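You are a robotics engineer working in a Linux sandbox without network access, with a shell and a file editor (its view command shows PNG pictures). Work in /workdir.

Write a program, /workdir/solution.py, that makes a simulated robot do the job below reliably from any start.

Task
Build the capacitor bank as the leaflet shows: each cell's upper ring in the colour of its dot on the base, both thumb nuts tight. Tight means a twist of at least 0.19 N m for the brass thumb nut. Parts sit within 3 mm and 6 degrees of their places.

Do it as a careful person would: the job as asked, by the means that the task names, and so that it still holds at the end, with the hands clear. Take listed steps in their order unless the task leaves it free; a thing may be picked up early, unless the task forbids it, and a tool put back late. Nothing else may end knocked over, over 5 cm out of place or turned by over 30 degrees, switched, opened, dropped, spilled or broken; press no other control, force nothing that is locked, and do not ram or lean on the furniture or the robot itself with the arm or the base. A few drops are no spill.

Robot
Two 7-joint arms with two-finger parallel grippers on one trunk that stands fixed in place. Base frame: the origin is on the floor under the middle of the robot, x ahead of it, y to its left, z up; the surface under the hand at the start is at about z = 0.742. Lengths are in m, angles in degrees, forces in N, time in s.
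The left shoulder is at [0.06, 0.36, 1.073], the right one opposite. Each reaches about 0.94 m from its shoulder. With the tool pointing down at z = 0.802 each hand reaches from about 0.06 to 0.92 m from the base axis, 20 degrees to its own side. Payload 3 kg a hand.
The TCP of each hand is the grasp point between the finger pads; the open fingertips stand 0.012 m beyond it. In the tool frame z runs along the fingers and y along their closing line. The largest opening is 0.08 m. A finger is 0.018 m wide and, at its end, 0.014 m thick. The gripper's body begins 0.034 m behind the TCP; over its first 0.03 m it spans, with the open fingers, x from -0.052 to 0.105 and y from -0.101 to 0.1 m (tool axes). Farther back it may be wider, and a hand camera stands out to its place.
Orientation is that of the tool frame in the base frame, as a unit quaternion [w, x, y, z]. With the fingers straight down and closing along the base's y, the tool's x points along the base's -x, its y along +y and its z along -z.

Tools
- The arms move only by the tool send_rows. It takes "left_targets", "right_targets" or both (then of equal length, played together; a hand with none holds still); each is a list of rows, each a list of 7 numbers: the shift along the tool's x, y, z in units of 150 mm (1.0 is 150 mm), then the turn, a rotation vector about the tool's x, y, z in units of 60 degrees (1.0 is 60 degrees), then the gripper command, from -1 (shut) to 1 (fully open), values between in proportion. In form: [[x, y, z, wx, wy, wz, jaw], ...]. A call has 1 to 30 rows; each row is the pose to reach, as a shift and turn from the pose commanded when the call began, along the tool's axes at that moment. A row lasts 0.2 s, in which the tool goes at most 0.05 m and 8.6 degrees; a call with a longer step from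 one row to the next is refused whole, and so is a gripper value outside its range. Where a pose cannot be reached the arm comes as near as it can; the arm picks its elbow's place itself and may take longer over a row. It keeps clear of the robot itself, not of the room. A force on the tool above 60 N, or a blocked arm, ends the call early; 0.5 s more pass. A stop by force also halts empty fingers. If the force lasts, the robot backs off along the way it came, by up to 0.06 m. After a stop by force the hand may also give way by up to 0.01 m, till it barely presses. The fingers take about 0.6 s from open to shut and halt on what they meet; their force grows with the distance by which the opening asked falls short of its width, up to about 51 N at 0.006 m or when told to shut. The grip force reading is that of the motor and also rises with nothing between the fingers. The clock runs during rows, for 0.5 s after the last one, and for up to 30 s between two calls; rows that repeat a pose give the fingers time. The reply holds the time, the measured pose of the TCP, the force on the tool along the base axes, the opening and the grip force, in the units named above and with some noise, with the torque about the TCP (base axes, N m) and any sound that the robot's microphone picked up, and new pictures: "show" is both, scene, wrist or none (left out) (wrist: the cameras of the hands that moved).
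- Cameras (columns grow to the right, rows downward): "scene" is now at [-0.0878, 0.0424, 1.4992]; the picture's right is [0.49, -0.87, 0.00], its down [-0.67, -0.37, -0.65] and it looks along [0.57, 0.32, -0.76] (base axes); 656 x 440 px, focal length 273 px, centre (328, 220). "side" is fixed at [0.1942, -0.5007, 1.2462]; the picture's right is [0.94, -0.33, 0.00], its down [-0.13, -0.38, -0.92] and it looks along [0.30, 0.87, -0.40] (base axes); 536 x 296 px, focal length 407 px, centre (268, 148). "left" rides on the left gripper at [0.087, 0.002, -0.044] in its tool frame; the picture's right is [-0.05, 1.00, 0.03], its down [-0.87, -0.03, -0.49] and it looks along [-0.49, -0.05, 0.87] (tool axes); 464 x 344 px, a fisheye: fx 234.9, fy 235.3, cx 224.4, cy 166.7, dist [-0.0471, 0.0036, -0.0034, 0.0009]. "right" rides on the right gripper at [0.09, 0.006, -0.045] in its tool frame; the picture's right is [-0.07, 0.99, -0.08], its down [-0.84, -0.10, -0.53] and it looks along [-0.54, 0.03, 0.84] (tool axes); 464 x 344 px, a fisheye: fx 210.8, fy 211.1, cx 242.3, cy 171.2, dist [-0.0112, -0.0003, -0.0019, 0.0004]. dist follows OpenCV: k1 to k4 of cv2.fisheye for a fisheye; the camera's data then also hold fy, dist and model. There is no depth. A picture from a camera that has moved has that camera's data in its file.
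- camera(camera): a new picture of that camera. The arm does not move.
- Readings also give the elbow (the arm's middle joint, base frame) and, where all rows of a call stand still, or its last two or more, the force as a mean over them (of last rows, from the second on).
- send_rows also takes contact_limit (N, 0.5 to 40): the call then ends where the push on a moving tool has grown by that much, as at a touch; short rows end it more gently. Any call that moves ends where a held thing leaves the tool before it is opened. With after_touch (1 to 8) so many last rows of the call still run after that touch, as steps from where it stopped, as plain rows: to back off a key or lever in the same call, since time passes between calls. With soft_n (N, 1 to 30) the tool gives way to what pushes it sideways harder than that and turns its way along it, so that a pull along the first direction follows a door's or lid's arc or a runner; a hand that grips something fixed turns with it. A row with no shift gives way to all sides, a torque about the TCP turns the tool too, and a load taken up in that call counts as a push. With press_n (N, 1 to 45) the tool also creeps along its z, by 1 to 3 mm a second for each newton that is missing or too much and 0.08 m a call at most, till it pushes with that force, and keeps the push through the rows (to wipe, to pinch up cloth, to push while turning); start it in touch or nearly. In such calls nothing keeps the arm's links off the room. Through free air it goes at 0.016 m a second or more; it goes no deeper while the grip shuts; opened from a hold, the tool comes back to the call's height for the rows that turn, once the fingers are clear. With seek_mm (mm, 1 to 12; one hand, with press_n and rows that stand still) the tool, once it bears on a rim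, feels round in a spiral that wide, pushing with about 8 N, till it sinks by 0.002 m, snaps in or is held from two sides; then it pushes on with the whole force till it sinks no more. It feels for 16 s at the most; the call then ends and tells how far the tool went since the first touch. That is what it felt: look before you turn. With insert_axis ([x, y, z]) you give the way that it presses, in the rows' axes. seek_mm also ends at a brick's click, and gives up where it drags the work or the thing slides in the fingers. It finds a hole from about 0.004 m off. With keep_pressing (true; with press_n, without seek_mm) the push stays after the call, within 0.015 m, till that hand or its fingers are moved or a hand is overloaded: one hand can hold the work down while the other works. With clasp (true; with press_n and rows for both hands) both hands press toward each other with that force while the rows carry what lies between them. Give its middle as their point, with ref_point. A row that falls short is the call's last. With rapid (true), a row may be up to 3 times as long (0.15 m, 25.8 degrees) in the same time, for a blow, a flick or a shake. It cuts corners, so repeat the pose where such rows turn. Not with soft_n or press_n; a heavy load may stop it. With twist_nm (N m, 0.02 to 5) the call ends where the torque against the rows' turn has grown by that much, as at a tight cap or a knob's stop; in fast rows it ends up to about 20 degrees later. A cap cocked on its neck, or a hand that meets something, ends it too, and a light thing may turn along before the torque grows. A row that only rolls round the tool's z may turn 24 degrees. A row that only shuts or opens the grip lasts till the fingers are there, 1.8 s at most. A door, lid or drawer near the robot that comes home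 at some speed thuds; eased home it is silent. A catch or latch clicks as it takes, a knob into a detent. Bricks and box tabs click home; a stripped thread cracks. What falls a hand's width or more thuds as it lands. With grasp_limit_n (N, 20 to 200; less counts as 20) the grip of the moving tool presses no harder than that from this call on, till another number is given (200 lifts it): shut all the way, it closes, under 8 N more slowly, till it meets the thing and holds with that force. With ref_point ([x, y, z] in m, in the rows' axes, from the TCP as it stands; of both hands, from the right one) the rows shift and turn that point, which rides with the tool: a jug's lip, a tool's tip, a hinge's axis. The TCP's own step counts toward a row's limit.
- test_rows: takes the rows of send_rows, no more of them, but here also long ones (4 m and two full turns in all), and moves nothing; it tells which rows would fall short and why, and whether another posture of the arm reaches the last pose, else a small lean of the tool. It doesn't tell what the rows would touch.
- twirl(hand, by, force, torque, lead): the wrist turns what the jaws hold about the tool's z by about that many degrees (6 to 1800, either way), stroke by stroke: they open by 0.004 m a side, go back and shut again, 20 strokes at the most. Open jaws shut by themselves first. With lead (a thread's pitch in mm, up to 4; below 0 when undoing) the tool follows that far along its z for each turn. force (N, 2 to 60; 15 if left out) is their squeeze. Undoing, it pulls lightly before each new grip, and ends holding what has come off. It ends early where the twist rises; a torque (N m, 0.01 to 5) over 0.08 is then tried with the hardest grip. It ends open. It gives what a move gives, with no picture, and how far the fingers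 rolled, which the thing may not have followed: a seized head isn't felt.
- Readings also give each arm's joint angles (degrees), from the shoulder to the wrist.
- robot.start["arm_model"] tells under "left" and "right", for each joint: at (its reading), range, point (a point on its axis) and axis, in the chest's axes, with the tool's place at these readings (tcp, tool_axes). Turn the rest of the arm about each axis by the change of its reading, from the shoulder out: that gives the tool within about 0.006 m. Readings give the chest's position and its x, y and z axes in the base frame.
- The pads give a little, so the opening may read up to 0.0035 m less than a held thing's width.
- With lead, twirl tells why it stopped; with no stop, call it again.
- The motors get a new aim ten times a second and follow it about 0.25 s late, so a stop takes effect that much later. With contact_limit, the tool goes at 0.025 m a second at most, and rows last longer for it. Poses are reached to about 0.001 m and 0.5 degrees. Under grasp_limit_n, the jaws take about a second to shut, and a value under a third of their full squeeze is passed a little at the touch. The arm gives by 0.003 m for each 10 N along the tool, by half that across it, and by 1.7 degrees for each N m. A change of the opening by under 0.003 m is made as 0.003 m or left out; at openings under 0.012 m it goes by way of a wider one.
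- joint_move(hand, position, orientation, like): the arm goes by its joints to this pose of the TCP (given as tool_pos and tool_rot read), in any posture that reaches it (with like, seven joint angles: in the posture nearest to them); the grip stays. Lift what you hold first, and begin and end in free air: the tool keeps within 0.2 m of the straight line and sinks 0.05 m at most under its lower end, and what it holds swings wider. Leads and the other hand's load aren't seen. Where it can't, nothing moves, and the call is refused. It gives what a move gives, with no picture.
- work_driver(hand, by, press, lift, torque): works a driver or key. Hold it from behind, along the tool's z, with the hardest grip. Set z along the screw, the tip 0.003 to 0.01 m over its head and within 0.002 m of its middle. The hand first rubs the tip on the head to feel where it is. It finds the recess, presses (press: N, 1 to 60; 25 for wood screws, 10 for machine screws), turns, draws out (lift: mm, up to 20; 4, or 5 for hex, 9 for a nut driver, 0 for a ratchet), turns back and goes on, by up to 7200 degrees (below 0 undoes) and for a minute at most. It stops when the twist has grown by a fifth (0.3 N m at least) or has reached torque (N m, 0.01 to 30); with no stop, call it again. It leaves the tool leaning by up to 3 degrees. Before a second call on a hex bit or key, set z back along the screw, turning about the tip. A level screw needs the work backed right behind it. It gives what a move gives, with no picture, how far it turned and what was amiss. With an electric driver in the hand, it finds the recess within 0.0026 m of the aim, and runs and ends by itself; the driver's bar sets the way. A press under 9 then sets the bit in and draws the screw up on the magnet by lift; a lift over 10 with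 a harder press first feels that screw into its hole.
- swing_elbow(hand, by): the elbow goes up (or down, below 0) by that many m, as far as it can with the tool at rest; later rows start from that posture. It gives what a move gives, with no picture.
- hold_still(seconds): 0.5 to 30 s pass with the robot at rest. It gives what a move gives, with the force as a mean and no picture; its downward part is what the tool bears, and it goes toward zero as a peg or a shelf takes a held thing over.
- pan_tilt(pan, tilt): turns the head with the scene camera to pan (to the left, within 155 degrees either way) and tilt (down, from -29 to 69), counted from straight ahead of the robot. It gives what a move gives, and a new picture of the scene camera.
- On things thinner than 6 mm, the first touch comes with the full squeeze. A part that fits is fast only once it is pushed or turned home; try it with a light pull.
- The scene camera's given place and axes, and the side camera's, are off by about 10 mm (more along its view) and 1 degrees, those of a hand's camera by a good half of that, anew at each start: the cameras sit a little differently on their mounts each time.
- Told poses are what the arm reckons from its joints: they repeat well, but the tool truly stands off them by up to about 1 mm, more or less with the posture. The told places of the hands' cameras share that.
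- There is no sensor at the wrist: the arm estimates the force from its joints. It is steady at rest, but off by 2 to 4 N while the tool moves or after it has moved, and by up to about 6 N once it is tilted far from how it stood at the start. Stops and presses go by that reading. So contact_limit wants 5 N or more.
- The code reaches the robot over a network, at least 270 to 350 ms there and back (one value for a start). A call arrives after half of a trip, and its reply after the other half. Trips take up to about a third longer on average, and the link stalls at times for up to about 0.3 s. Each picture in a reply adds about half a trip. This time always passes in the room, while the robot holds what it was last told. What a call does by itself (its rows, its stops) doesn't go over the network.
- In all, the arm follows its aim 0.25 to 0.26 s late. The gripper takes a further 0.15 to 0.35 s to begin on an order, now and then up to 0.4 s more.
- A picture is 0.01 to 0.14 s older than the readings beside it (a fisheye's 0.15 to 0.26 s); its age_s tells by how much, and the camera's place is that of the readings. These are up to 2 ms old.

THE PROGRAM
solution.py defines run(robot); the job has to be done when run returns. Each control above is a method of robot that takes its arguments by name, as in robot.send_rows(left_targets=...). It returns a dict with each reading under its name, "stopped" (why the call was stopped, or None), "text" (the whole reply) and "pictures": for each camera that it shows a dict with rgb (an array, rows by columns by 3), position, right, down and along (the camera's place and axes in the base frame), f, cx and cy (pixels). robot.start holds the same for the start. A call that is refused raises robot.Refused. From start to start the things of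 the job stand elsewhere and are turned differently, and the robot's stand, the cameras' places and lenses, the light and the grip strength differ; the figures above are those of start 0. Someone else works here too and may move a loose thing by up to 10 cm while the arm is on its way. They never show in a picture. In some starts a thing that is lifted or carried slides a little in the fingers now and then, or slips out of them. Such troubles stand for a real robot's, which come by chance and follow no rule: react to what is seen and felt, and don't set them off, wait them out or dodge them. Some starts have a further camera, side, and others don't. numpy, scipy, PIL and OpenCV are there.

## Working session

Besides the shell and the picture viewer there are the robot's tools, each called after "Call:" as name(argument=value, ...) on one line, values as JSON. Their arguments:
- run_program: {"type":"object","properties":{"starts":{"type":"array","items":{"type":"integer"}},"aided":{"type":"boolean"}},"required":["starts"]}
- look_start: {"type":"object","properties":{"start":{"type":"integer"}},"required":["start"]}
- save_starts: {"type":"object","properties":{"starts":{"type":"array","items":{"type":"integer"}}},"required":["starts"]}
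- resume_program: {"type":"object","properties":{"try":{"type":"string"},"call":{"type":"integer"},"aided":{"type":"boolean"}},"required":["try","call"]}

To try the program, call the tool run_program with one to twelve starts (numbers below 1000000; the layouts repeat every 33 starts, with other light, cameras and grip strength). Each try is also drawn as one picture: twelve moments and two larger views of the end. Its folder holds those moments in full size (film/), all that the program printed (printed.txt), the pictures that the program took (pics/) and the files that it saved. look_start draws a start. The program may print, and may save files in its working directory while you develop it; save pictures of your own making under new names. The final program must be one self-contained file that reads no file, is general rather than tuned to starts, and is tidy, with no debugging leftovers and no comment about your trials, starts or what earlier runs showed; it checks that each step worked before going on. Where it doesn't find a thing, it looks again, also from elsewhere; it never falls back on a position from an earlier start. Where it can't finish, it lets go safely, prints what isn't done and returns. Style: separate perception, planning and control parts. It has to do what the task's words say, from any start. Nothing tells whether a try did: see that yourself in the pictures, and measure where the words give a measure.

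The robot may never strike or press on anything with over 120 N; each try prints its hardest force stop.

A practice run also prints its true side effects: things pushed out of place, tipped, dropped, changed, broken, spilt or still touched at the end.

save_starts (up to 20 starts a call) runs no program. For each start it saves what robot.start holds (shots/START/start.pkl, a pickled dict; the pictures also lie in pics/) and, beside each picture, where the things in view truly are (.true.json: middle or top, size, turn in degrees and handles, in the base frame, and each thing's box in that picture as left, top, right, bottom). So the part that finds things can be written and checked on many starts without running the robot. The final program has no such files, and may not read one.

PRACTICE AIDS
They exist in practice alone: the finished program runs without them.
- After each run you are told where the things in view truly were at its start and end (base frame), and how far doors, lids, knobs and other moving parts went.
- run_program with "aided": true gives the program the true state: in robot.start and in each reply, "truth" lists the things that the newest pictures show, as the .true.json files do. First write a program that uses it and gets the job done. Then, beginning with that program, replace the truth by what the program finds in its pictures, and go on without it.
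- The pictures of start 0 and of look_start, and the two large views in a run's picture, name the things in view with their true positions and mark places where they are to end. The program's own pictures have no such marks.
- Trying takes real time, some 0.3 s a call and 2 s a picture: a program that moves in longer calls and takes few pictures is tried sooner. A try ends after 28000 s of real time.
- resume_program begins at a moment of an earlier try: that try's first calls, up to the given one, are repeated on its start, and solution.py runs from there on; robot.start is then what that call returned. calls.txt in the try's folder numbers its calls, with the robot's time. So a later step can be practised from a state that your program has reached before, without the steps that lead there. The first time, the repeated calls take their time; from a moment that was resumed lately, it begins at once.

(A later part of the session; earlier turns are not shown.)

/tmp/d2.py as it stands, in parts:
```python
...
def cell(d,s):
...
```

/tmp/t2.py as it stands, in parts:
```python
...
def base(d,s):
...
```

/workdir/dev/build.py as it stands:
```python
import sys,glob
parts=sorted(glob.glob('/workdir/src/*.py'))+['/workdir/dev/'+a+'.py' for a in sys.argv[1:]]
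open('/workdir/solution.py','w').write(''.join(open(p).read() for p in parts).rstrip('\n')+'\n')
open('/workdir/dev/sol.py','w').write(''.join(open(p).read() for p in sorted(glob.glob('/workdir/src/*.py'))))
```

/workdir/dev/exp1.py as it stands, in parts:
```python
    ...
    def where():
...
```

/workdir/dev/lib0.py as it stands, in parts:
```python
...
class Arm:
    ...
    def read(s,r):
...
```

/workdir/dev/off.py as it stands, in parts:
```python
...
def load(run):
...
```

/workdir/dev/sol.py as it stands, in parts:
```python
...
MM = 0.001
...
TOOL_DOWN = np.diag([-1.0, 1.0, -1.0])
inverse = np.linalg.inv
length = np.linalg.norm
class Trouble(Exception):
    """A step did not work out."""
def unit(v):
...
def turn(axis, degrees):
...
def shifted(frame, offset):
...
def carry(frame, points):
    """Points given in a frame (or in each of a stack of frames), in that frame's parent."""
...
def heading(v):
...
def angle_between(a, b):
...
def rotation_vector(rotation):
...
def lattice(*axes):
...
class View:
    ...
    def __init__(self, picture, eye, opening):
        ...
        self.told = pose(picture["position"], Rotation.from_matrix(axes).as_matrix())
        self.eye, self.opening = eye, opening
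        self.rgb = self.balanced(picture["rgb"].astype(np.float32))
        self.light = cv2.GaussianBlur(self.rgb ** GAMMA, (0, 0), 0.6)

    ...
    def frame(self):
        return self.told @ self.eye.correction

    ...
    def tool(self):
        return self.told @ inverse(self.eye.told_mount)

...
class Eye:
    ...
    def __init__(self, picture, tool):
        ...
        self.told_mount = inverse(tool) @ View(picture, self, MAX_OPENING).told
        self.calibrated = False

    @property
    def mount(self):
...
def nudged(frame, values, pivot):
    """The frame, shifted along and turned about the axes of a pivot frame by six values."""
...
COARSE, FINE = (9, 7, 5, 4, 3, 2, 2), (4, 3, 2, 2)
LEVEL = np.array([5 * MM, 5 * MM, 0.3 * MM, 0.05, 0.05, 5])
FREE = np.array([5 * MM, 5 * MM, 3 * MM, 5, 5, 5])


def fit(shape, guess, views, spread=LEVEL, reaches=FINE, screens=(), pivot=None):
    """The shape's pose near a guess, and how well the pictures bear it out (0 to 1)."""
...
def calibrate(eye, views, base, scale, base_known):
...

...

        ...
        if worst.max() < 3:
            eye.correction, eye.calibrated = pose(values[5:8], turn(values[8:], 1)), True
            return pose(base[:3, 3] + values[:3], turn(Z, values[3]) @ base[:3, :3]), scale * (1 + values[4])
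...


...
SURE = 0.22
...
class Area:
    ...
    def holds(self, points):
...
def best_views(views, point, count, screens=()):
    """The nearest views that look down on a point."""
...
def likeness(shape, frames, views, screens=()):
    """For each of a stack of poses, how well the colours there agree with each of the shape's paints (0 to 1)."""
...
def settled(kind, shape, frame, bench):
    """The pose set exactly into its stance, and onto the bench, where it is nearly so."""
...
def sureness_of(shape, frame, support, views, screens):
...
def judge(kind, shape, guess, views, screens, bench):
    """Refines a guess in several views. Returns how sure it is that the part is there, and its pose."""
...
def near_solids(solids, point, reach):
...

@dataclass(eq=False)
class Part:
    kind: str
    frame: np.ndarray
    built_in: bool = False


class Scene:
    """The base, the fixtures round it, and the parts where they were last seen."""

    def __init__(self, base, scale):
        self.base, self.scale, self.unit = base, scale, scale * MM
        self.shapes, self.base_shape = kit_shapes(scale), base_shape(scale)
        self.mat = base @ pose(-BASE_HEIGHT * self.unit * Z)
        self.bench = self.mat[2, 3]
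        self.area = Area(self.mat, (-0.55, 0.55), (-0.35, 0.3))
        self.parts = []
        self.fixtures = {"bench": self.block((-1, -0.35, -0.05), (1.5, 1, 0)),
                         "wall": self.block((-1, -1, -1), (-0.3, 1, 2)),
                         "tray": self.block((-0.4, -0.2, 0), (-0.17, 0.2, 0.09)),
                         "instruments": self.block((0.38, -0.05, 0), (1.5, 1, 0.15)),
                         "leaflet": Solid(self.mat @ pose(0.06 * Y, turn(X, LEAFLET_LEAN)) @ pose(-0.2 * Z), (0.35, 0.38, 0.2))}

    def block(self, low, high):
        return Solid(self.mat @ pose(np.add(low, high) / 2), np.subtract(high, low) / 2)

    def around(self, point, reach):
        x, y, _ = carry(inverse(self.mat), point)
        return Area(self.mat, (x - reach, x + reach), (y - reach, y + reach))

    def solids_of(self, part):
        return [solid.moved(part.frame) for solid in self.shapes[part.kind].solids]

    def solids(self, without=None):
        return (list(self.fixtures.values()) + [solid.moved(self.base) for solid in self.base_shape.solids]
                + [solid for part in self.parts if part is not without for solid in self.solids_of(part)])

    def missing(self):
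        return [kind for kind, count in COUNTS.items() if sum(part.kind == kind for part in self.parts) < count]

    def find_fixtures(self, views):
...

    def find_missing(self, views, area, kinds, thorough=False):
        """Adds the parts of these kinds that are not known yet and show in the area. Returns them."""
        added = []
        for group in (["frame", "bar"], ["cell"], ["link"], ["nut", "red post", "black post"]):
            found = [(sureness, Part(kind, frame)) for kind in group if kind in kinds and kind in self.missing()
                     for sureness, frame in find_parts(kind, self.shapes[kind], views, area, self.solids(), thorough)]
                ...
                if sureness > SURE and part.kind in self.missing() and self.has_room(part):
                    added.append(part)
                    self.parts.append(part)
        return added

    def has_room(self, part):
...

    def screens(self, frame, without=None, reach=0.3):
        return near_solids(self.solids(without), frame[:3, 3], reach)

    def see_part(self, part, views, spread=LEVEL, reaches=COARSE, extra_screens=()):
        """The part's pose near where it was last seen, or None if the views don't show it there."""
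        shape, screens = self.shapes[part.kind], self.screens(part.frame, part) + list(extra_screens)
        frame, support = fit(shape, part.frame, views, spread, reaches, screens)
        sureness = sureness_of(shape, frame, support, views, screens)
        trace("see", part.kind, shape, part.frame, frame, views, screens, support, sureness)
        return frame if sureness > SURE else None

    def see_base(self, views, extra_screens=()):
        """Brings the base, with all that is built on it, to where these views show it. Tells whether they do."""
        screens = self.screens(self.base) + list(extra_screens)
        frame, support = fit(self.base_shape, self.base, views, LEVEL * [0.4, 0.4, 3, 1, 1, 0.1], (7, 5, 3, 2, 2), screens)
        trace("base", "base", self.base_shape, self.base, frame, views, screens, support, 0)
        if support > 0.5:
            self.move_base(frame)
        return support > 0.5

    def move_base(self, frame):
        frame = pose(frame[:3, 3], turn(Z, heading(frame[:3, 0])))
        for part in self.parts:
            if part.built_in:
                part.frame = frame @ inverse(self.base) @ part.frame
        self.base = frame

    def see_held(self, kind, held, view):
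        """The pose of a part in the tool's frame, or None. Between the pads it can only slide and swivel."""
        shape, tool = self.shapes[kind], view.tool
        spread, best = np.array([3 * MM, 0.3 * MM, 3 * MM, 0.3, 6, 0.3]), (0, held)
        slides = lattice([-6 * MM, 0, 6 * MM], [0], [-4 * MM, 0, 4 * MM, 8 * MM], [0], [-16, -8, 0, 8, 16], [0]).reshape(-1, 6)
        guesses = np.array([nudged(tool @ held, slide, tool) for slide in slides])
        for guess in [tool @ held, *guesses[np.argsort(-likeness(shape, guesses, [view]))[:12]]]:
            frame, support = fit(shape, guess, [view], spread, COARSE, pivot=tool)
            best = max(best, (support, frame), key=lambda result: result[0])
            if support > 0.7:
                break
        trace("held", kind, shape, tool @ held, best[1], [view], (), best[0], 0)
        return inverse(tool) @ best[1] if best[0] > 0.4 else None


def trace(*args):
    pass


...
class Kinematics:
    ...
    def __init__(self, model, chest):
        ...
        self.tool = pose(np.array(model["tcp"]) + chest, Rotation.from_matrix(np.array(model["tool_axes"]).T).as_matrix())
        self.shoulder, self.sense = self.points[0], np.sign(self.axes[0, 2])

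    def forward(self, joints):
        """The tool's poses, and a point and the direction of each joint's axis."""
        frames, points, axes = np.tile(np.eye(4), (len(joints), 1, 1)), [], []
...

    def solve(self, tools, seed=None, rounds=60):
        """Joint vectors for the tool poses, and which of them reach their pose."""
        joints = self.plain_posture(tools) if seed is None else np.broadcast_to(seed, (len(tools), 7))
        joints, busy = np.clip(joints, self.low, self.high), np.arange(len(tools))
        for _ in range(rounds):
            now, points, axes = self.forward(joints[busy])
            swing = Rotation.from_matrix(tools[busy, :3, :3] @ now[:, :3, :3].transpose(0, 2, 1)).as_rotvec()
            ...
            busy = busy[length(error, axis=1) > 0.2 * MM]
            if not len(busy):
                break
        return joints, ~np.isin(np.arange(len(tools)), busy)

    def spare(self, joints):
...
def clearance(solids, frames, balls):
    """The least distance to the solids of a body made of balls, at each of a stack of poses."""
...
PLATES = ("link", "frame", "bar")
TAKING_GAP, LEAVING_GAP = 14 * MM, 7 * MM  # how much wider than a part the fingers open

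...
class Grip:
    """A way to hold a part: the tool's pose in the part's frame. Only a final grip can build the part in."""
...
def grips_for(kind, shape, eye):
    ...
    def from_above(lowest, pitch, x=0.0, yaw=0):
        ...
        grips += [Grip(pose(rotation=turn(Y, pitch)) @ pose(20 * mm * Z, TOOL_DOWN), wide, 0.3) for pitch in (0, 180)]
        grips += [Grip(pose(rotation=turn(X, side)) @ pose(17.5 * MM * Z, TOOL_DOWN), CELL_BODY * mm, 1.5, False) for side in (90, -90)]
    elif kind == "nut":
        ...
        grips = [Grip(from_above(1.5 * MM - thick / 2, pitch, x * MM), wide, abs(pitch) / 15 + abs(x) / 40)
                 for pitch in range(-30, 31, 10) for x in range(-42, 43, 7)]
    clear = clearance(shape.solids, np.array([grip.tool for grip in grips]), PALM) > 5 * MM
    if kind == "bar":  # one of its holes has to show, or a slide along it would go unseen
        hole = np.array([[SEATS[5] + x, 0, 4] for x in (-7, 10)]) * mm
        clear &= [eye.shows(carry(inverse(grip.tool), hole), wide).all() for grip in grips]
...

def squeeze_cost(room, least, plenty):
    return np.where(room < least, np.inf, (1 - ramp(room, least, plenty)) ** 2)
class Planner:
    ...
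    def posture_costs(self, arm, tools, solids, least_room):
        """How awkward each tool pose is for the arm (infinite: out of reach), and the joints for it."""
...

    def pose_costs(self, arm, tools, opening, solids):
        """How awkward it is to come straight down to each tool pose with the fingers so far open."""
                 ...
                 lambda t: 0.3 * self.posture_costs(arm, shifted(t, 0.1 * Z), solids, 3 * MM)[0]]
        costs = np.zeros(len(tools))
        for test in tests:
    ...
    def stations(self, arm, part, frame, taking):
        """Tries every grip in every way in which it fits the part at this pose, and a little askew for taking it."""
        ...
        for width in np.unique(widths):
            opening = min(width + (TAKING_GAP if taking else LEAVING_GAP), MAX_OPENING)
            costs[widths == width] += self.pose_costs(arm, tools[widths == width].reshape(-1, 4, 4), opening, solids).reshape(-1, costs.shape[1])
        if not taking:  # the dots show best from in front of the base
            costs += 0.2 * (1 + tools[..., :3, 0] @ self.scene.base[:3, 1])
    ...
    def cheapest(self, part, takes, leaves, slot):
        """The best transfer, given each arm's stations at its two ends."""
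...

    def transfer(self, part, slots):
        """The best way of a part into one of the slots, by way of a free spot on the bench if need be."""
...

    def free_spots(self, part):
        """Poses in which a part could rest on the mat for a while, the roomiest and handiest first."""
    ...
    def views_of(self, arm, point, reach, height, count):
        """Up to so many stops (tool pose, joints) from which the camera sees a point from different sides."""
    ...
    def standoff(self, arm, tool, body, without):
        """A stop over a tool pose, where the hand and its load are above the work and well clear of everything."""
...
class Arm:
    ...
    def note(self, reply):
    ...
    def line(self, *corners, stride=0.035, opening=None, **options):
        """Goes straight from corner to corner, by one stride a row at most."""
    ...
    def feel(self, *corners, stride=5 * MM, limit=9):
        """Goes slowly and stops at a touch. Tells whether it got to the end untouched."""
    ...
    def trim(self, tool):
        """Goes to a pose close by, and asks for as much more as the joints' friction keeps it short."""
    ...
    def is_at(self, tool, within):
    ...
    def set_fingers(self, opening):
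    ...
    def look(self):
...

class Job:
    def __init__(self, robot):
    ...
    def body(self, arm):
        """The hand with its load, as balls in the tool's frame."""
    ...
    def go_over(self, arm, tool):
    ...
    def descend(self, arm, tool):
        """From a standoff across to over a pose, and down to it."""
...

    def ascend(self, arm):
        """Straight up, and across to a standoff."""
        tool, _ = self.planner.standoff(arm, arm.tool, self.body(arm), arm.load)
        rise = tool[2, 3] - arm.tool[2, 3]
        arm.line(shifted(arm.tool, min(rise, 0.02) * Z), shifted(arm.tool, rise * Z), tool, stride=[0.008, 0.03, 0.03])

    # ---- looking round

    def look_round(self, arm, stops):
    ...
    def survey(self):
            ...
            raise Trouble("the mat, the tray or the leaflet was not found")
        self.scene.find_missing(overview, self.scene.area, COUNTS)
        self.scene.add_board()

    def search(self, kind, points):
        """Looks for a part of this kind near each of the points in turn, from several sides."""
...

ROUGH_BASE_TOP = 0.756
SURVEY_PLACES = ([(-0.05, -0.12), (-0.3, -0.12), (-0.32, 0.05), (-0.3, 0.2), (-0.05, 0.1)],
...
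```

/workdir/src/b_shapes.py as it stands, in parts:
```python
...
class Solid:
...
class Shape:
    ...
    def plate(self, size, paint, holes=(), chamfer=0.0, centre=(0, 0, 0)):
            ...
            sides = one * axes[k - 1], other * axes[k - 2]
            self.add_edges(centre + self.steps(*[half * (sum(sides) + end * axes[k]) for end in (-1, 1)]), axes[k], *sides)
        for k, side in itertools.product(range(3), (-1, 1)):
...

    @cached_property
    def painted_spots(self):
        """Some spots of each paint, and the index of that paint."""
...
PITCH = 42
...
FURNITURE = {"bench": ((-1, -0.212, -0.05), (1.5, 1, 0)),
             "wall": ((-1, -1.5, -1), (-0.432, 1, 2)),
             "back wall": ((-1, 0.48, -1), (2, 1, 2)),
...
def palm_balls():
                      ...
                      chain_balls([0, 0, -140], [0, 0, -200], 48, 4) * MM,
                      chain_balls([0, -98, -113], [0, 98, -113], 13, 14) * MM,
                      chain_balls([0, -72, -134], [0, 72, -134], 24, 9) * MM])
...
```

```bash
cd /workdir && export OMP_NUM_THREADS=1 OPENBLAS_NUM_THREADS=1; cat > dev/ed.py <<'EOF'
class F:
    def __init__(s,name): s.p='/workdir/src/'+name+'.py'; s.t=open(s.p).read()
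    def r(s,a,b):
        assert s.t.count(a)==1,(s.t.count(a),a); s.t=s.t.replace(a,b); return s.w()
    def cut(s,a,b,new):
        i=s.t.index(a); j=s.t.index(b,i+1) if b else len(s.t); s.t=s.t[:i]+new+s.t[j:]; return s.w()
    def w(s): open(s.p,'w').write(s.t); return s
EOF
cd dev; python3 - <<'EOF'
from ed import F
f=F('b_shapes')
f.r("for end in (-1, 1)]), axes[k], *sides)","for end in (-1, 1)]), axes[k], *sides,\n                           marked=paint != \"copper\")  # on copper a glint hides the edge")
f.r('''    @cached_property
    def painted_spots''','''    def join(self, other, frame):
        """Adds another shape's edges and solids at a pose."""
        edges = other.edges @ frame[:3, :3].T
        edges[:, 0] += frame[:3, 3]
        self.edges, self.marked = np.r_[self.edges, edges], np.r_[self.marked, other.marked]
        self.solids += [solid.moved(frame) for solid in other.solids]
        return self

    @cached_property
    def painted_spots''')
f.r("(-0.432, 1, 2)","(-0.437, 1, 2)").r("chain_balls([0, -98, -113], [0, 98, -113], 13, 14)","chain_balls([0, -89, -113], [0, 89, -113], 13, 14)")
f=F('c_view')
f.r("        self.eye, self.opening = eye, opening\n","        self.eye, self.opening = eye, opening\n        self.drift = np.eye(4)  # by how much the arm misjudges its pose, where the picture tells that\n")
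f.r("return self.told @ self.eye.correction","return self.drift @ self.told @ self.eye.correction").r("return self.told @ inverse(self.eye.told_mount)","return self.drift @ self.told @ inverse(self.eye.told_mount)")
f.r("        self.calibrated = False\n","")
F('d_gcal').r("eye.correction, eye.calibrated = pose(values[5:8], turn(values[8:], 1)), True","eye.correction = pose(values[5:8], turn(values[8:], 1))")
f=F('e_find')
f.cut("    def screens(self","def trace(",'''    def screens(self, frame, without=None, reach=0.3):
        return near_solids(self.solids(without), frame[:3, 3], reach)

    def see_part(self, part, views, spread=LEVEL, reaches=COARSE):
        """The part's pose near where it was last seen, or None if the views don't show it there."""
        shape, screens = self.shapes[part.kind], self.screens(part.frame, part)
        frame, support = fit(shape, part.frame, views, spread, reaches, screens)
        sureness = sureness_of(shape, frame, support, views, screens)
        trace("see", part.kind, shape, part.frame, frame, views, screens, support, sureness)
        return frame if sureness > SURE else None

    def bank(self):
        """The base with all that is built on it, as one shape."""
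        shape = Shape().join(self.base_shape, np.eye(4))
        for part in self.parts:
            if part.built_in:
                shape.join(self.shapes[part.kind], inverse(self.base) @ part.frame)
        return shape

    def see_bank(self, views):
        """Brings the bank to where the views show it, and the views into line with it. Returns those that show it."""
        bank, seen = self.bank(), []
        screens = [solid for part in self.parts if not part.built_in for solid in self.solids_of(part)]
        for view in views:
            frame, support = fit(bank, self.base, [view], DRIFT, (7, 5, 3, 2, 2), screens, pose(view.tool[:3, 3]))
            trace("base", "base", bank, self.base, frame, [view], screens, support, 0)
            if support > 0.5:
                seen.append((view, frame))
        if seen:
            self.move_base(np.mean([frame for _, frame in seen], axis=0))
        for view, frame in seen:
            view.drift = self.base @ inverse(frame) @ view.drift
        return [view for view, _ in seen]

    def move_base(self, frame):
        """The base can only slide on the bench; it takes along what is built on it."""
        frame = pose([*frame[:2, 3], self.base[2, 3]], turn(Z, heading(frame[:3, 0])))
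        for part in self.parts:
            if part.built_in:
                part.frame = frame @ inverse(self.base) @ part.frame
        self.base = frame

    def see_held(self, part, held, view):
        """The pose of a part in the tool's frame, or None. Between the pads it can only slide and swivel."""
        shape, tool, screens = self.shapes[part.kind], view.tool, self.screens(view.tool, part, 0.12)
        spread, best = np.array([3 * MM, 0.3 * MM, 3 * MM, 0.3, 6, 0.3]), (0, held)
        slides = lattice([-6 * MM, 0, 6 * MM], [0], [-4 * MM, 0, 4 * MM, 8 * MM], [0], [-16, -8, 0, 8, 16], [0]).reshape(-1, 6)
        guesses = np.array([nudged(tool @ held, slide, tool) for slide in slides])
        for guess in [tool @ held, *guesses[np.argsort(-likeness(shape, guesses, [view]))[:12]]]:
            frame, support = fit(shape, guess, [view], spread, COARSE, screens, tool)
            best = max(best, (support, frame), key=lambda result: result[0])
            if support > 0.7:
                break
        trace("held", part.kind, shape, tool @ held, best[1], [view], screens, best[0], 0)
        return inverse(tool) @ best[1] if best[0] > 0.4 else None

    def review(self, views, area):
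        """Forgets the loose parts that these views should show and don't, and finds what is missing in the area."""
        for part in [part for part in self.parts if not part.built_in and area.holds(part.frame[:3, 3])]:
            screens = self.screens(part.frame, part)
            near = best_views(views, part.frame[:3, 3], 4, screens)
            if len(near) > 1:
                sureness, part.frame = judge(part.kind, self.shapes[part.kind], part.frame, near, screens, self.bench)
                if sureness < SURE:
                    self.parts.remove(part)
        for thorough in (False, True):
            self.find_missing(views, area, thorough)


''')
f.r("def find_missing(self, views, area, kinds, thorough=False):","def find_missing(self, views, area, thorough=False):").r('"""Adds the parts of these kinds that are not known yet and show in the area. Returns them."""\n        added = []\n','"""Adds the parts that are not known yet and show in the area."""\n').r("if kind in kinds and kind in self.missing()","if kind in self.missing()").r("                    added.append(part)\n","").r("        return added\n","")
F('d_fit').r("FREE = np.array([5 * MM, 5 * MM, 3 * MM, 5, 5, 5])\n","FREE = np.array([5 * MM, 5 * MM, 3 * MM, 5, 5, 5])\nDRIFT = np.array([MM, MM, 0.5 * MM, 0.05, 0.05, 0.4])\n")

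f=F('f_kin')
f.r('''        joints, busy = np.clip(joints, self.low, self.high), np.arange(len(tools))
        for _ in range(rounds):
''','''        joints, within = np.clip(joints, self.low, self.high), self.shortfall(tools) < 0
        busy = np.flatnonzero(within)
        for _ in range(rounds):
            if not len(busy):
                break
''').r('''            if not len(busy):
                break
        return joints, ~np.isin(np.arange(len(tools)), busy)
''','''        return joints, within & ~np.isin(np.arange(len(tools)), busy)
''')
f.r('''        self.shoulder, self.sense = self.points[0], np.sign(self.axes[0, 2])
''','''        self.shoulder, self.sense = self.points[0], np.sign(self.axes[0, 2])
        self.wrist = carry(inverse(self.tool), self.points[5])
        self.span = length(self.forward(self.low[None])[1][0, 5] - self.shoulder)
''')
f.r('''    def solve(self''','''    def shortfall(self, tools):
        """By how much the stretched arm is too short for each tool pose, however the wrist is turned."""
        shoulder = carry(inverse(tools), [self.shoulder])[:, 0]
        return np.hypot(length(shoulder[:, :2], axis=1) - length(self.wrist[:2]), shoulder[:, 2] - self.wrist[2]) - self.span

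    def solve(self''')

f=F('g_plan')
f.r("TAKING_GAP, LEAVING_GAP = 14 * MM, 7 * MM  # how much wider than a part the fingers open","GAPS = np.array([14, 10, 7, 4]) * MM  # how much wider than a part the fingers may open")
f.r('''                 for pitch in range(-30, 31, 10) for x in range(-42, 43, 7)]
''','''                 for pitch in range(-30, 31, 10) for x in range(-42, 43, 7)]
    if kind == "frame":  # with a finger in each of the middle holes
        grips += [Grip(from_above(1.5 * MM - thick / 2, pitch, yaw=90), 10 * mm, 1 + abs(pitch) / 15) for pitch in (-10, 0, 10)]
''')
f.r("pose(17.5 * MM * Z, TOOL_DOWN), CELL_BODY * mm, 1.5, False)","pose((9 * mm + FINGERTIP) * Z, TOOL_DOWN), CELL_BODY * mm + MM, 3, False)")
f.r('''def squeeze_cost(''','''def finger_gaps(solids, tools, width):
    """How much wider than a part the fingers can open at each tool pose, with some room left round them."""
    gaps = np.zeros(len(tools))
    for gap in GAPS:
        if not gaps.all():
            gaps[gaps == 0] = gap * (clearance(solids, shifted(tools[gaps == 0], 3 * MM * Z), finger_balls(width + gap, gap / 4)) > 0)
    return gaps


def way_out(tool):
    """The steepest direction in which open fingers slide off a part."""
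    return unit(Z - tool[2, 1] * tool[:3, 1])


def squeeze_cost(''')
f.cut("    def pose_costs(","        costs = np.zeros(len(tools))",'''    def pose_costs(self, arm, tools, width, gap, solids):
        """How awkward it is to come down to each tool pose, for a part of this width and the gap wished for."""
        tests = [lambda t: np.where(angle_between(t[:, :3, 2], -Z) < 66, (angle_between(t[:, :3, 2], -Z) / 50) ** 2, np.inf),
                 lambda t: np.where(arm.kinematics.shortfall(t) < 0, 0, np.inf),
                 lambda t: np.where(clearance(solids, t, finger_balls(width + GAPS[-1])) > 0.3 * MM, 0, np.inf),
                 lambda t: 3 * squeeze_cost(clearance(solids, t, PALM), 1.5 * MM, 14 * MM),
                 lambda t: 4 * squeeze_cost(finger_gaps(solids, t, width), MM, gap),
                 lambda t: self.posture_costs(arm, t, solids, 3 * MM)[0],
                 lambda t: 0.3 * self.posture_costs(arm, shifted(t, 0.1 * Z), solids, 3 * MM)[0]]
''')
f.r('''            opening = min(width + (TAKING_GAP if taking else LEAVING_GAP), MAX_OPENING)
            costs[widths == width] += self.pose_costs(arm, tools[widths == width].reshape(-1, 4, 4), opening, solids).reshape(-1, costs.shape[1])
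''','''            chosen, gap = widths == width, GAPS[0 if taking else 2]
            costs[chosen] += self.pose_costs(arm, tools[chosen].reshape(-1, 4, 4), width, gap, solids).reshape(-1, costs.shape[1])
''')
f.cut("    def transfer(self","    def free_spots",'''    def both_arms(self, part, frame, taking):
        return {arm: self.stations(arm, part, frame, taking) for arm in self.arms}

    def into_slots(self, part, takes, goals):
        return min((self.cheapest(part, takes, leaves, slot) for slot, leaves in goals.items()), key=lambda option: option.cost)

    def transfer(self, wishes):
        """The best way of one of the parts into one of its slots, by way of a free spot on the bench if need be."""
        leaves, options = {}, []
        for part, slots in wishes.items():
            leaves.update({slot: self.both_arms(part, slot.pose(self.scene), False) for slot in slots if slot not in leaves})
            takes, goals = self.both_arms(part, part.frame, True), {slot: leaves[slot] for slot in slots}
            options.append((min(stations.costs.min() for stations in takes.values()), part, takes, goals))
        best = min((self.into_slots(*option[1:]) for option in options), key=lambda option: option.cost)
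        for least, part, takes, goals in sorted(options, key=lambda option: option[0]):
            for tried, spot in enumerate(self.free_spots(part) if best.cost > least + 7 else []):
                onward = self.into_slots(part, self.both_arms(part, spot, True), goals).cost + 2
                if onward + least < best.cost:
                    first = self.cheapest(part, takes, self.both_arms(part, spot, False), None)
                    first.cost += onward
                    best = min(best, first, key=lambda option: option.cost)
                if best.cost < least + 7 + 0.5 * tried:
                    break
        return best

''')

f=F('i_job')
f.cut("@dataclass(eq=False)\nclass Slot","class Job",'''@dataclass(eq=False)
class Slot:
    """A part's place in the bank (mm, in the base's frame)."""
    name: str
    kind: str
    x: float
    z: float
    entry: float  # so far over its place the part first meets what it goes into
    guides: dict = field(default_factory=dict)  # the slots whose parts it has to fit, and how closely it follows each
    tilt: float = 0
    part: Part = None

    def pose(self, scene):
        return scene.base @ pose(np.array([self.x, 0, self.z]) * scene.unit, turn(X, self.tilt))

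    def aim(self, scene):
        """Its pose, moved to suit where its guides really are."""
        shift, skew = np.zeros(3), 0.0
        for guide, share in self.guides.items():
            local, lever = inverse(scene.base) @ guide.part.frame, (self.x - guide.x) * scene.unit
            shift += share * np.array([local[0, 3] - guide.x * scene.unit, local[1, 3], 0])
            if guide.kind in PLATES:
                shift += share * lever * local[1, 0] / local[0, 0] * Y
            elif lever:
                skew -= share * np.degrees(local[1, 3] / lever)
        return shifted(self.pose(scene), scene.base[:3, :3] @ shift) @ pose(rotation=turn(Z, skew))

    def miss(self, scene, frame):
        """How far a pose is from the slot: across, in height at its worse end, and in degrees."""
        local = inverse(self.pose(scene)) @ frame
        skew = 90 - abs(90 - angle_between(local[:3, 0], X)) if self.kind in PLATES else 0
        height = frame[2, 3] - self.pose(scene)[2, 3] + length(frame[2, :2] * SIZES[self.kind][:2]) * scene.unit / 2
        return length(local[:2, 3]), height, max(skew, angle_between(local[:3, 2], Z))

    def fits(self, scene, part):
        return part.kind == self.kind and (np.abs(self.miss(scene, part.frame)) < [2.6 * MM, 2.4 * MM, 5]).all()


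def leaflet_steps():
    """The leaflet's steps in their order; within a step the order is free."""
    low_links = [Slot(f"lower link {k + 1}", "link", x, 3, POCKET_HEIGHT) for k, x in enumerate(POCKETS)]
    frame = Slot("cell frame", "frame", 0, SPACER_HEIGHT + 4.5, ROD_HEIGHT - SPACER_HEIGHT)
    cells = [Slot(f"cell {k + 1}", "cell", x, 40, 17, {frame: 0.8}, 180 * (k % 2)) for k, x in enumerate(SEATS)]
    top_links = [Slot(f"upper link {k + 1}", "link", PITCH * (2 * k - 1), 77, 5, dict.fromkeys(cells[2 * k + 1:2 * k + 3], 0.4))
                 for k in range(2)]
    posts = [Slot(kind, kind, cell.x, 85, 5, {cell: 0.7}) for kind, cell in (("red post", cells[0]), ("black post", cells[5]))]
    bar = Slot("clamp bar", "bar", 0, 84, ROD_HEIGHT - 80, dict.fromkeys(posts, 0.15))
    nuts = [Slot(f"{end} thumb nut", "nut", x, 94.5, ROD_HEIGHT - 88) for end, x in zip(("left", "right"), RODS)]
    return [low_links, [frame], cells, top_links, posts, [bar], nuts]


''')
f.r("self.scene.find_missing(overview, self.scene.area, COUNTS)","self.scene.find_missing(overview, self.scene.area)")
f.cut("    def ascend(","    # ---- looking round",'''    def ascend(self, arm):
        """Up off a part or with it, and across to a standoff."""
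        clear = shifted(arm.asked, 0.025 * (Z if arm.load else way_out(arm.tool)))
        tool, _ = self.planner.standoff(arm, clear, self.body(arm), arm.load)
        arm.line(clear, shifted(clear, (tool[2, 3] - clear[2, 3]) * Z), tool, stride=[0.008, 0.03, 0.03])

''')
f.cut("    def search(","ROUGH_BASE_TOP = ",'''    def nearest_arm(self, point):
        return min(self.arms, key=lambda arm: length((point - arm.kinematics.shoulder)[:2]) + 0.15 * arm.parked)

    def review(self, point):
        """Looks anew at what lies round a point, from several sides."""
        arm, point = self.nearest_arm(point), np.r_[point[:2], self.scene.bench]
        views = self.look_round(arm, self.planner.views_of(arm, point, 0.12, 0.25, 4))
        if len(views) > 1:
            self.scene.review(views, self.scene.around(point, 0.22))

    def search(self, kinds):
        """Looks over the bench till no part of these kinds is missing."""
        for x, y in itertools.chain(*SURVEY_PLACES):
            if kinds & set(self.scene.missing()):
                self.review(carry(self.scene.mat, [x, y, 0]))

    def inspect(self, arm, slot, part):
        """Measures from two sides how a part sits, and counts it as built in if it sits right."""
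        scene, reach = self.scene, max(SIZES[part.kind][0] * self.scene.unit / 2, 0.06)
        stops = self.planner.views_of(arm, np.r_[part.frame[:2, 3], scene.base[2, 3] + 0.04], reach, 0.13, 2)
        views = scene.see_bank(self.look_round(arm, stops))
        seen = scene.see_part(part, views, FREE, (5, 4, 3, 2, 2)) if views else None
        if seen is None:
            raise Lost(f"the {slot.name} is not to be seen in its place")
        part.frame = seen
        print("  ", slot.name, np.array(slot.miss(scene, seen)) * [1e3, 1e3, 1], (inverse(slot.pose(scene)) @ seen)[:3, 3] * 1e3)
        if not slot.fits(scene, part):
            raise Trouble(f"the {slot.name} does not sit right")
        slot.part, part.built_in = part, True

    # ---- handling parts

    def take(self, plan):
        arm, part, scene = plan.arm, plan.part, self.scene
        if arm.asked_opening < MAX_OPENING:
            arm.set_fingers(MAX_OPENING)
        near = 0.025 * way_out(plan.take)
        self.go_over(arm, shifted(plan.take, near))
        self.descend(arm, shifted(plan.take, near + 0.035 * Z))
        seen = scene.see_part(part, [arm.look()], LEVEL * [1, 1, 0.5, 1, 1, part.kind in PLATES or abs(part.frame[2, 2]) < 0.9] + 1e-6)
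        if seen is None:
            raise Lost(f"the {part.kind} is not where it was")
        tool, part.frame = seen @ inverse(part.frame) @ plan.take, seen
        if length(tool[:3, 3] - plan.take[:3, 3]) > 6 * MM:
            raise Trouble(f"the {part.kind} has moved a little")
        opening = plan.grip.width + max(finger_gaps(scene.solids(part), tool[None], plan.grip.width)[0], GAPS[-1])
        arm.set_fingers(opening)
        arm.feel(shifted(tool, near + 0.02 * Z), shifted(tool, near), tool)
        if not arm.is_at(tool, 3 * MM):
            self.planner.failures.append(plan.take)
            raise Trouble(f"the fingers did not get round the {part.kind}")
        arm.set_fingers(0)
        print('   grip', arm.opening, plan.grip.width, opening)
        if not -5 * MM < arm.opening - plan.grip.width < 3 * MM:
            arm.set_fingers(opening)
            self.planner.failures.append(plan.take)
            raise Lost(f"the fingers did not close on the {part.kind}")
        arm.load, arm.held = part, shifted(inverse(plan.grip.tool), (inverse(arm.tool) @ tool)[:3, 3] * [1, 0, 1])
        plan.take = arm.tool
        self.ascend(arm)

    def check_load(self, arm):
        """Looks how the part lies in the fingers. Returns that view."""
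        view = arm.look()
        held = self.scene.see_held(arm.load, arm.held, view) if arm.opening > 4 * MM else None
        if held is None:
            raise Lost(f"the {arm.load.kind} has slipped")
        arm.held, arm.load.frame = held, arm.tool @ held
        return view

    def insert(self, plan):
        """Lowers the load into its slot, and tries again a little aside if it catches."""
        arm, slot, scene = plan.arm, plan.slot, self.scene
        spin, entry = inverse(slot.pose(scene)) @ plan.leave @ inverse(plan.grip.tool), slot.entry * scene.unit

        def take_aim():
            scene.see_bank([self.check_load(arm)])
            return slot.aim(scene) @ spin @ inverse(arm.held)

        if slot.kind == "bar":  # held over the base, it hides it
            self.go_over(arm, shifted(plan.leave, -0.11 * scene.base[:3, 1]))
            take_aim()
        self.go_over(arm, plan.leave)
        self.descend(arm, shifted(take_aim(), (entry + (10 if slot.kind == "cell" else 5) * MM) * Z))
        sight = turn(Z, heading(plan.leave[:3, :3] @ arm.eye.mount[:3, 3]))[:, :2]
        for aside in ASIDE:
            tool = shifted(take_aim(), sight @ aside * MM)
            arm.trim(shifted(tool, (entry + 2.5 * MM) * Z))
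            print('   trim', (arm.tool - tool)[:3, 3] * 1e3, rotation_vector(arm.tool[:3, :3] @ tool[:3, :3].T))
            asked = shifted(arm.asked, (tool - arm.asked)[2, 3] * Z)
            for height in {"frame": [entry - 10 * MM, 0], "bar": [entry - 8 * MM, 0], "nut": [entry - 3 * MM]}.get(slot.kind, [0]):
                stride = 5 * MM if arm.tool[2, 3] - tool[2, 3] - height > 0.03 else 1.2 * MM
                arm.feel(shifted(asked, (height + 4 * MM) * Z), shifted(asked, (height - MM) * Z), stride=[stride, 1.2 * MM], limit=PUSH[slot.kind])
                self.check_load(arm)
                across, above, askew = slot.miss(scene, arm.load.frame)
                print('   tool miss', (arm.tool - tool)[:3, 3] * 1e3, arm.force, bool(arm.stopped), 'in hand', round(across * 1e3, 1), round((above - height) * 1e3, 1), round(askew, 1))
                if slot.kind == "nut":
                    return
                if above - height > (2.6 if slot.kind != "cell" else 3.5) * MM:
                    break
            else:
                return
            arm.line(shifted(arm.asked, (tool[2, 3] + entry + 4 * MM - arm.asked[2, 3]) * Z), stride=8 * MM)
        self.planner.failures.append(plan.leave)
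        raise Trouble(f"the {slot.name} does not go in")

    def let_go(self, plan):
        arm = plan.arm
        gap = finger_gaps(self.scene.solids(plan.part), arm.tool[None], plan.grip.width)[0]
        arm.set_fingers(plan.grip.width + np.clip(gap, GAPS[-1], GAPS[1]))
        plan.part.frame, arm.load = arm.tool @ arm.held, None

    def tighten(self, arm):
        for _ in range(8):
            r = arm.note(self.robot.twirl(hand=arm.side, by=1080, torque=0.25, lead=1.0))
            print({k: v for k, v in r.items() if not k.startswith(("left", "right", "chest", "head", "text", "pic", "truth"))}, (inverse(self.scene.base) @ arm.tool)[:3, 3] * 1e3, arm.force, arm.opening)
            arm.look()
            if arm.stopped:
                break
        arm.load.frame, arm.load = arm.tool @ arm.held, None
        arm.asked, arm.asked_opening = arm.tool, arm.opening

    def build_in(self, plan):
        self.insert(plan)
        self.tighten(plan.arm) if plan.slot.kind == "nut" else self.let_go(plan)
        self.ascend(plan.arm)
        self.inspect(plan.arm, plan.slot, plan.part)

    def set_down(self, plan, tool):
        """Sets the load down where it is with the tool at this pose."""
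        arm = plan.arm
        self.go_over(arm, tool)
        self.check_load(arm)
        tool = tool @ inverse(plan.grip.tool) @ inverse(arm.held)
        self.descend(arm, shifted(tool, 0.03 * Z))
        arm.feel(shifted(tool, 5 * MM * Z), shifted(tool, -1.5 * MM * Z), stride=[5 * MM, 1.5 * MM], limit=6)
        self.let_go(plan)
        plan.part.frame = settled(plan.part.kind, self.scene.shapes[plan.part.kind], plan.part.frame, self.scene.bench)
        self.ascend(arm)

    # ---- the leaflet's steps

    def choose(self, slots):
        """The next transfer toward these slots. Lying cells go first, while there is room to tip them in."""
        parts = [part for part in self.scene.parts if not part.built_in and part.kind in [slot.kind for slot in slots]]
        parts.sort(key=lambda part: length((part.frame - self.scene.base)[:2, 3]))
        for lying in (True, False):
            wishes = {part: self.slots_for(part, parts, slots) for part in parts if (abs(part.frame[2, 2]) < 0.5) == lying}
            plan = wishes and self.planner.transfer(wishes)
            if plan and np.isfinite(plan.cost):
                return plan
        raise Stuck(f"no {slots[0].kind} can be brought into its place")

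    @staticmethod
    def slots_for(part, parts, slots):
        """The slots that a part may have: a cell leaves those alone that standing cells fit as they stand."""
        slots = [slot for slot in slots if slot.kind == part.kind]

        def spare(tilt):
            standing = [other for other in parts if other is not part and abs(angle_between(other.frame[:3, 2], Z) - tilt) < 30]
            return sum(slot.tilt == tilt for slot in slots) > len(standing)

        return [slot for slot in slots if spare(slot.tilt)] or slots if part.kind == "cell" else slots

    def complete(self, step):
        for _ in range(8 + 3 * len(step)):
            slots = [slot for slot in step if slot.part is None]
            if not slots:
                return
            self.search({slot.kind for slot in slots})
            plan = self.choose(slots)
            print(f"{plan.arm.side} hand: {plan.part.kind} to {plan.slot.name if plan.slot else 'a free spot'}")
            trace("plan", plan)
            try:
                self.take(plan)
                self.build_in(plan) if plan.slot else self.set_down(plan, plan.leave)
            except Trouble as trouble:
                print(f"trouble: {trouble}")
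                self.recover(plan, trouble)
        raise Stuck("too many troubles")

    def recover(self, plan, trouble):
        arm = plan.arm
        if arm.opening < 4 * MM:
            arm.load = None
        self.ascend(arm)
        if arm.load:
            self.set_down(plan, plan.take)
        if isinstance(trouble, Lost):
            self.scene.parts.remove(plan.part)
        self.review(plan.part.frame[:3, 3])


class Lost(Trouble):
    pass


class Stuck(Exception):
    pass


PUSH = {"link": 6, "frame": 10, "bar": 10, "cell": 14, "red post": 7, "black post": 7, "nut": 6}
''')
f.cut("ASIDE = ","\n\n\ndef run","ASIDE = np.array([(0, 0), (0, 0), (1.1, 0), (-1.1, 0), (0, 1), (0, -1), (2.2, 0), (-2.2, 0), (1.2, 1), (-1.2, -1), (1.2, -1), (-1.2, 1)])")
EOF
cd ..; sed -i "s/s.stopped/s.stopped/" dev/tplan.py; python3 dev/build.py rec; timeout 550 python3 dev/tplan.py 0 4 & timeout 550 python3 dev/tplan.py 1 4; wait
```

```text
010_start3 95 Llo2:0.2(0/0) Llo3:1.1(10/10) Rlo1:1.5(10/10) Rcee:0.2(0/0) Rce3:2.5(35/55) L>ce:9.7(5/5) Lce5:2.6(45/45) Lce2:0.4(0/0) Lce4:0.4(0/0) Lce6:0.6(5/5) no cell can be brought into its place
009_start0 121 Llo2:0.2(0/0) Llo3:1.0(10/10) Llo1:1.0(10/10) Lcee:0.2(0/0) Lce5:4.1(25/65) L>ce:6.6(11/11) Lce3:2.8(35/55) L>ce:9.8(21/11) Lce1:4.7(46/45) Lce2:0.4(0/0) Lce4:0.4(0/0) Lce6:0.5(0/0) Lup1:0.2(0/0) Lup2:2.5(0/0) Lblt:0.0(0/0) Lret:0.0(0/0) Lclr:2.1(10/10) Llet:0.0(0/0) L>nuE:2.8(10/10) Lrit:0.0(0/0)
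010_start13 102 Rlo2:0.2(0/0) Rlo1:1.1(10/10) Llo3:1.5(10/10) Lcee:0.2(0/0) L>ce:6.6(11/5) Lce5:3.5(46/45) L>ce:9.4(5/5) Lce3:3.6(46/45) Lce4:0.4(0/0) Lce2:0.4(0/0) Lce6:0.6(0/0) no cell can be brought into its place
010_start11 119 Rlo2:0.2(0/0) Llo3:1.4(10/10) Llo1:2.5(0/0) Lcee:0.2(0/0) Lce3:3.6(25/65) L>ce:6.7(5/11) Lce5:2.7(35/55) L>ceE:9.8(40/0) Rce1:3.8(46/45) Lce2:0.8(0/0) Lce4:0.4(0/0) Lce6:0.6(5/5) Rup2:0.6(0/0) R>liE:5.7(0/0) Rup1:2.2(0/0) Lret:0.4(0/0) Rblt:1.0(20/20) Lclr:0.6(0/0) Llet:0.0(0/0) Rrit:0.6(0/0)
010_start26 139 Llo2:0.2(0/0) Llo3:1.1(10/10) Llo1:2.2(0/0) Lcee:1.0(0/0) Lce5:5.2(36/55) L>ce:6.0(11/5) Lce3:3.4(35/55) L>ce:9.0(11/11) Rce1:4.1(46/45) Lce4:0.8(0/0) Lce2:0.4(0/0) Lce6:0.8(5/5) L>liE:4.4(0/0) Lup2:0.8(0/0) L>liE:4.4(0/0) Lup1:0.8(0/0) Rblt:0.4(0/0) Rret:0.6(20/20) Rclr:0.6(0/0) Rrit:0.0(0/0) Llet:0.4(0/0)
009_start24 168 Llo2:0.2(0/0) Llo3:1.0(10/10) Rlo1:1.4(10/10) Rcee:0.2(0/0) Lce2:6.1(25/65) L>ce:7.4(11/11) Lce3:4.3(36/55) R>ce:10.1(18/18) Rce5:4.6(27/65) Rce1:0.6(5/5) Lce4:0.8(0/0) Lce6:0.6(5/5) Lup2:0.2(0/0) Rup1:0.6(0/0) Rblt:0.0(0/0) Lret:0.4(0/0) Rclr:1.4(10/10) Lrit:0.4(0/0) Rlet:0.8(0/0)
```

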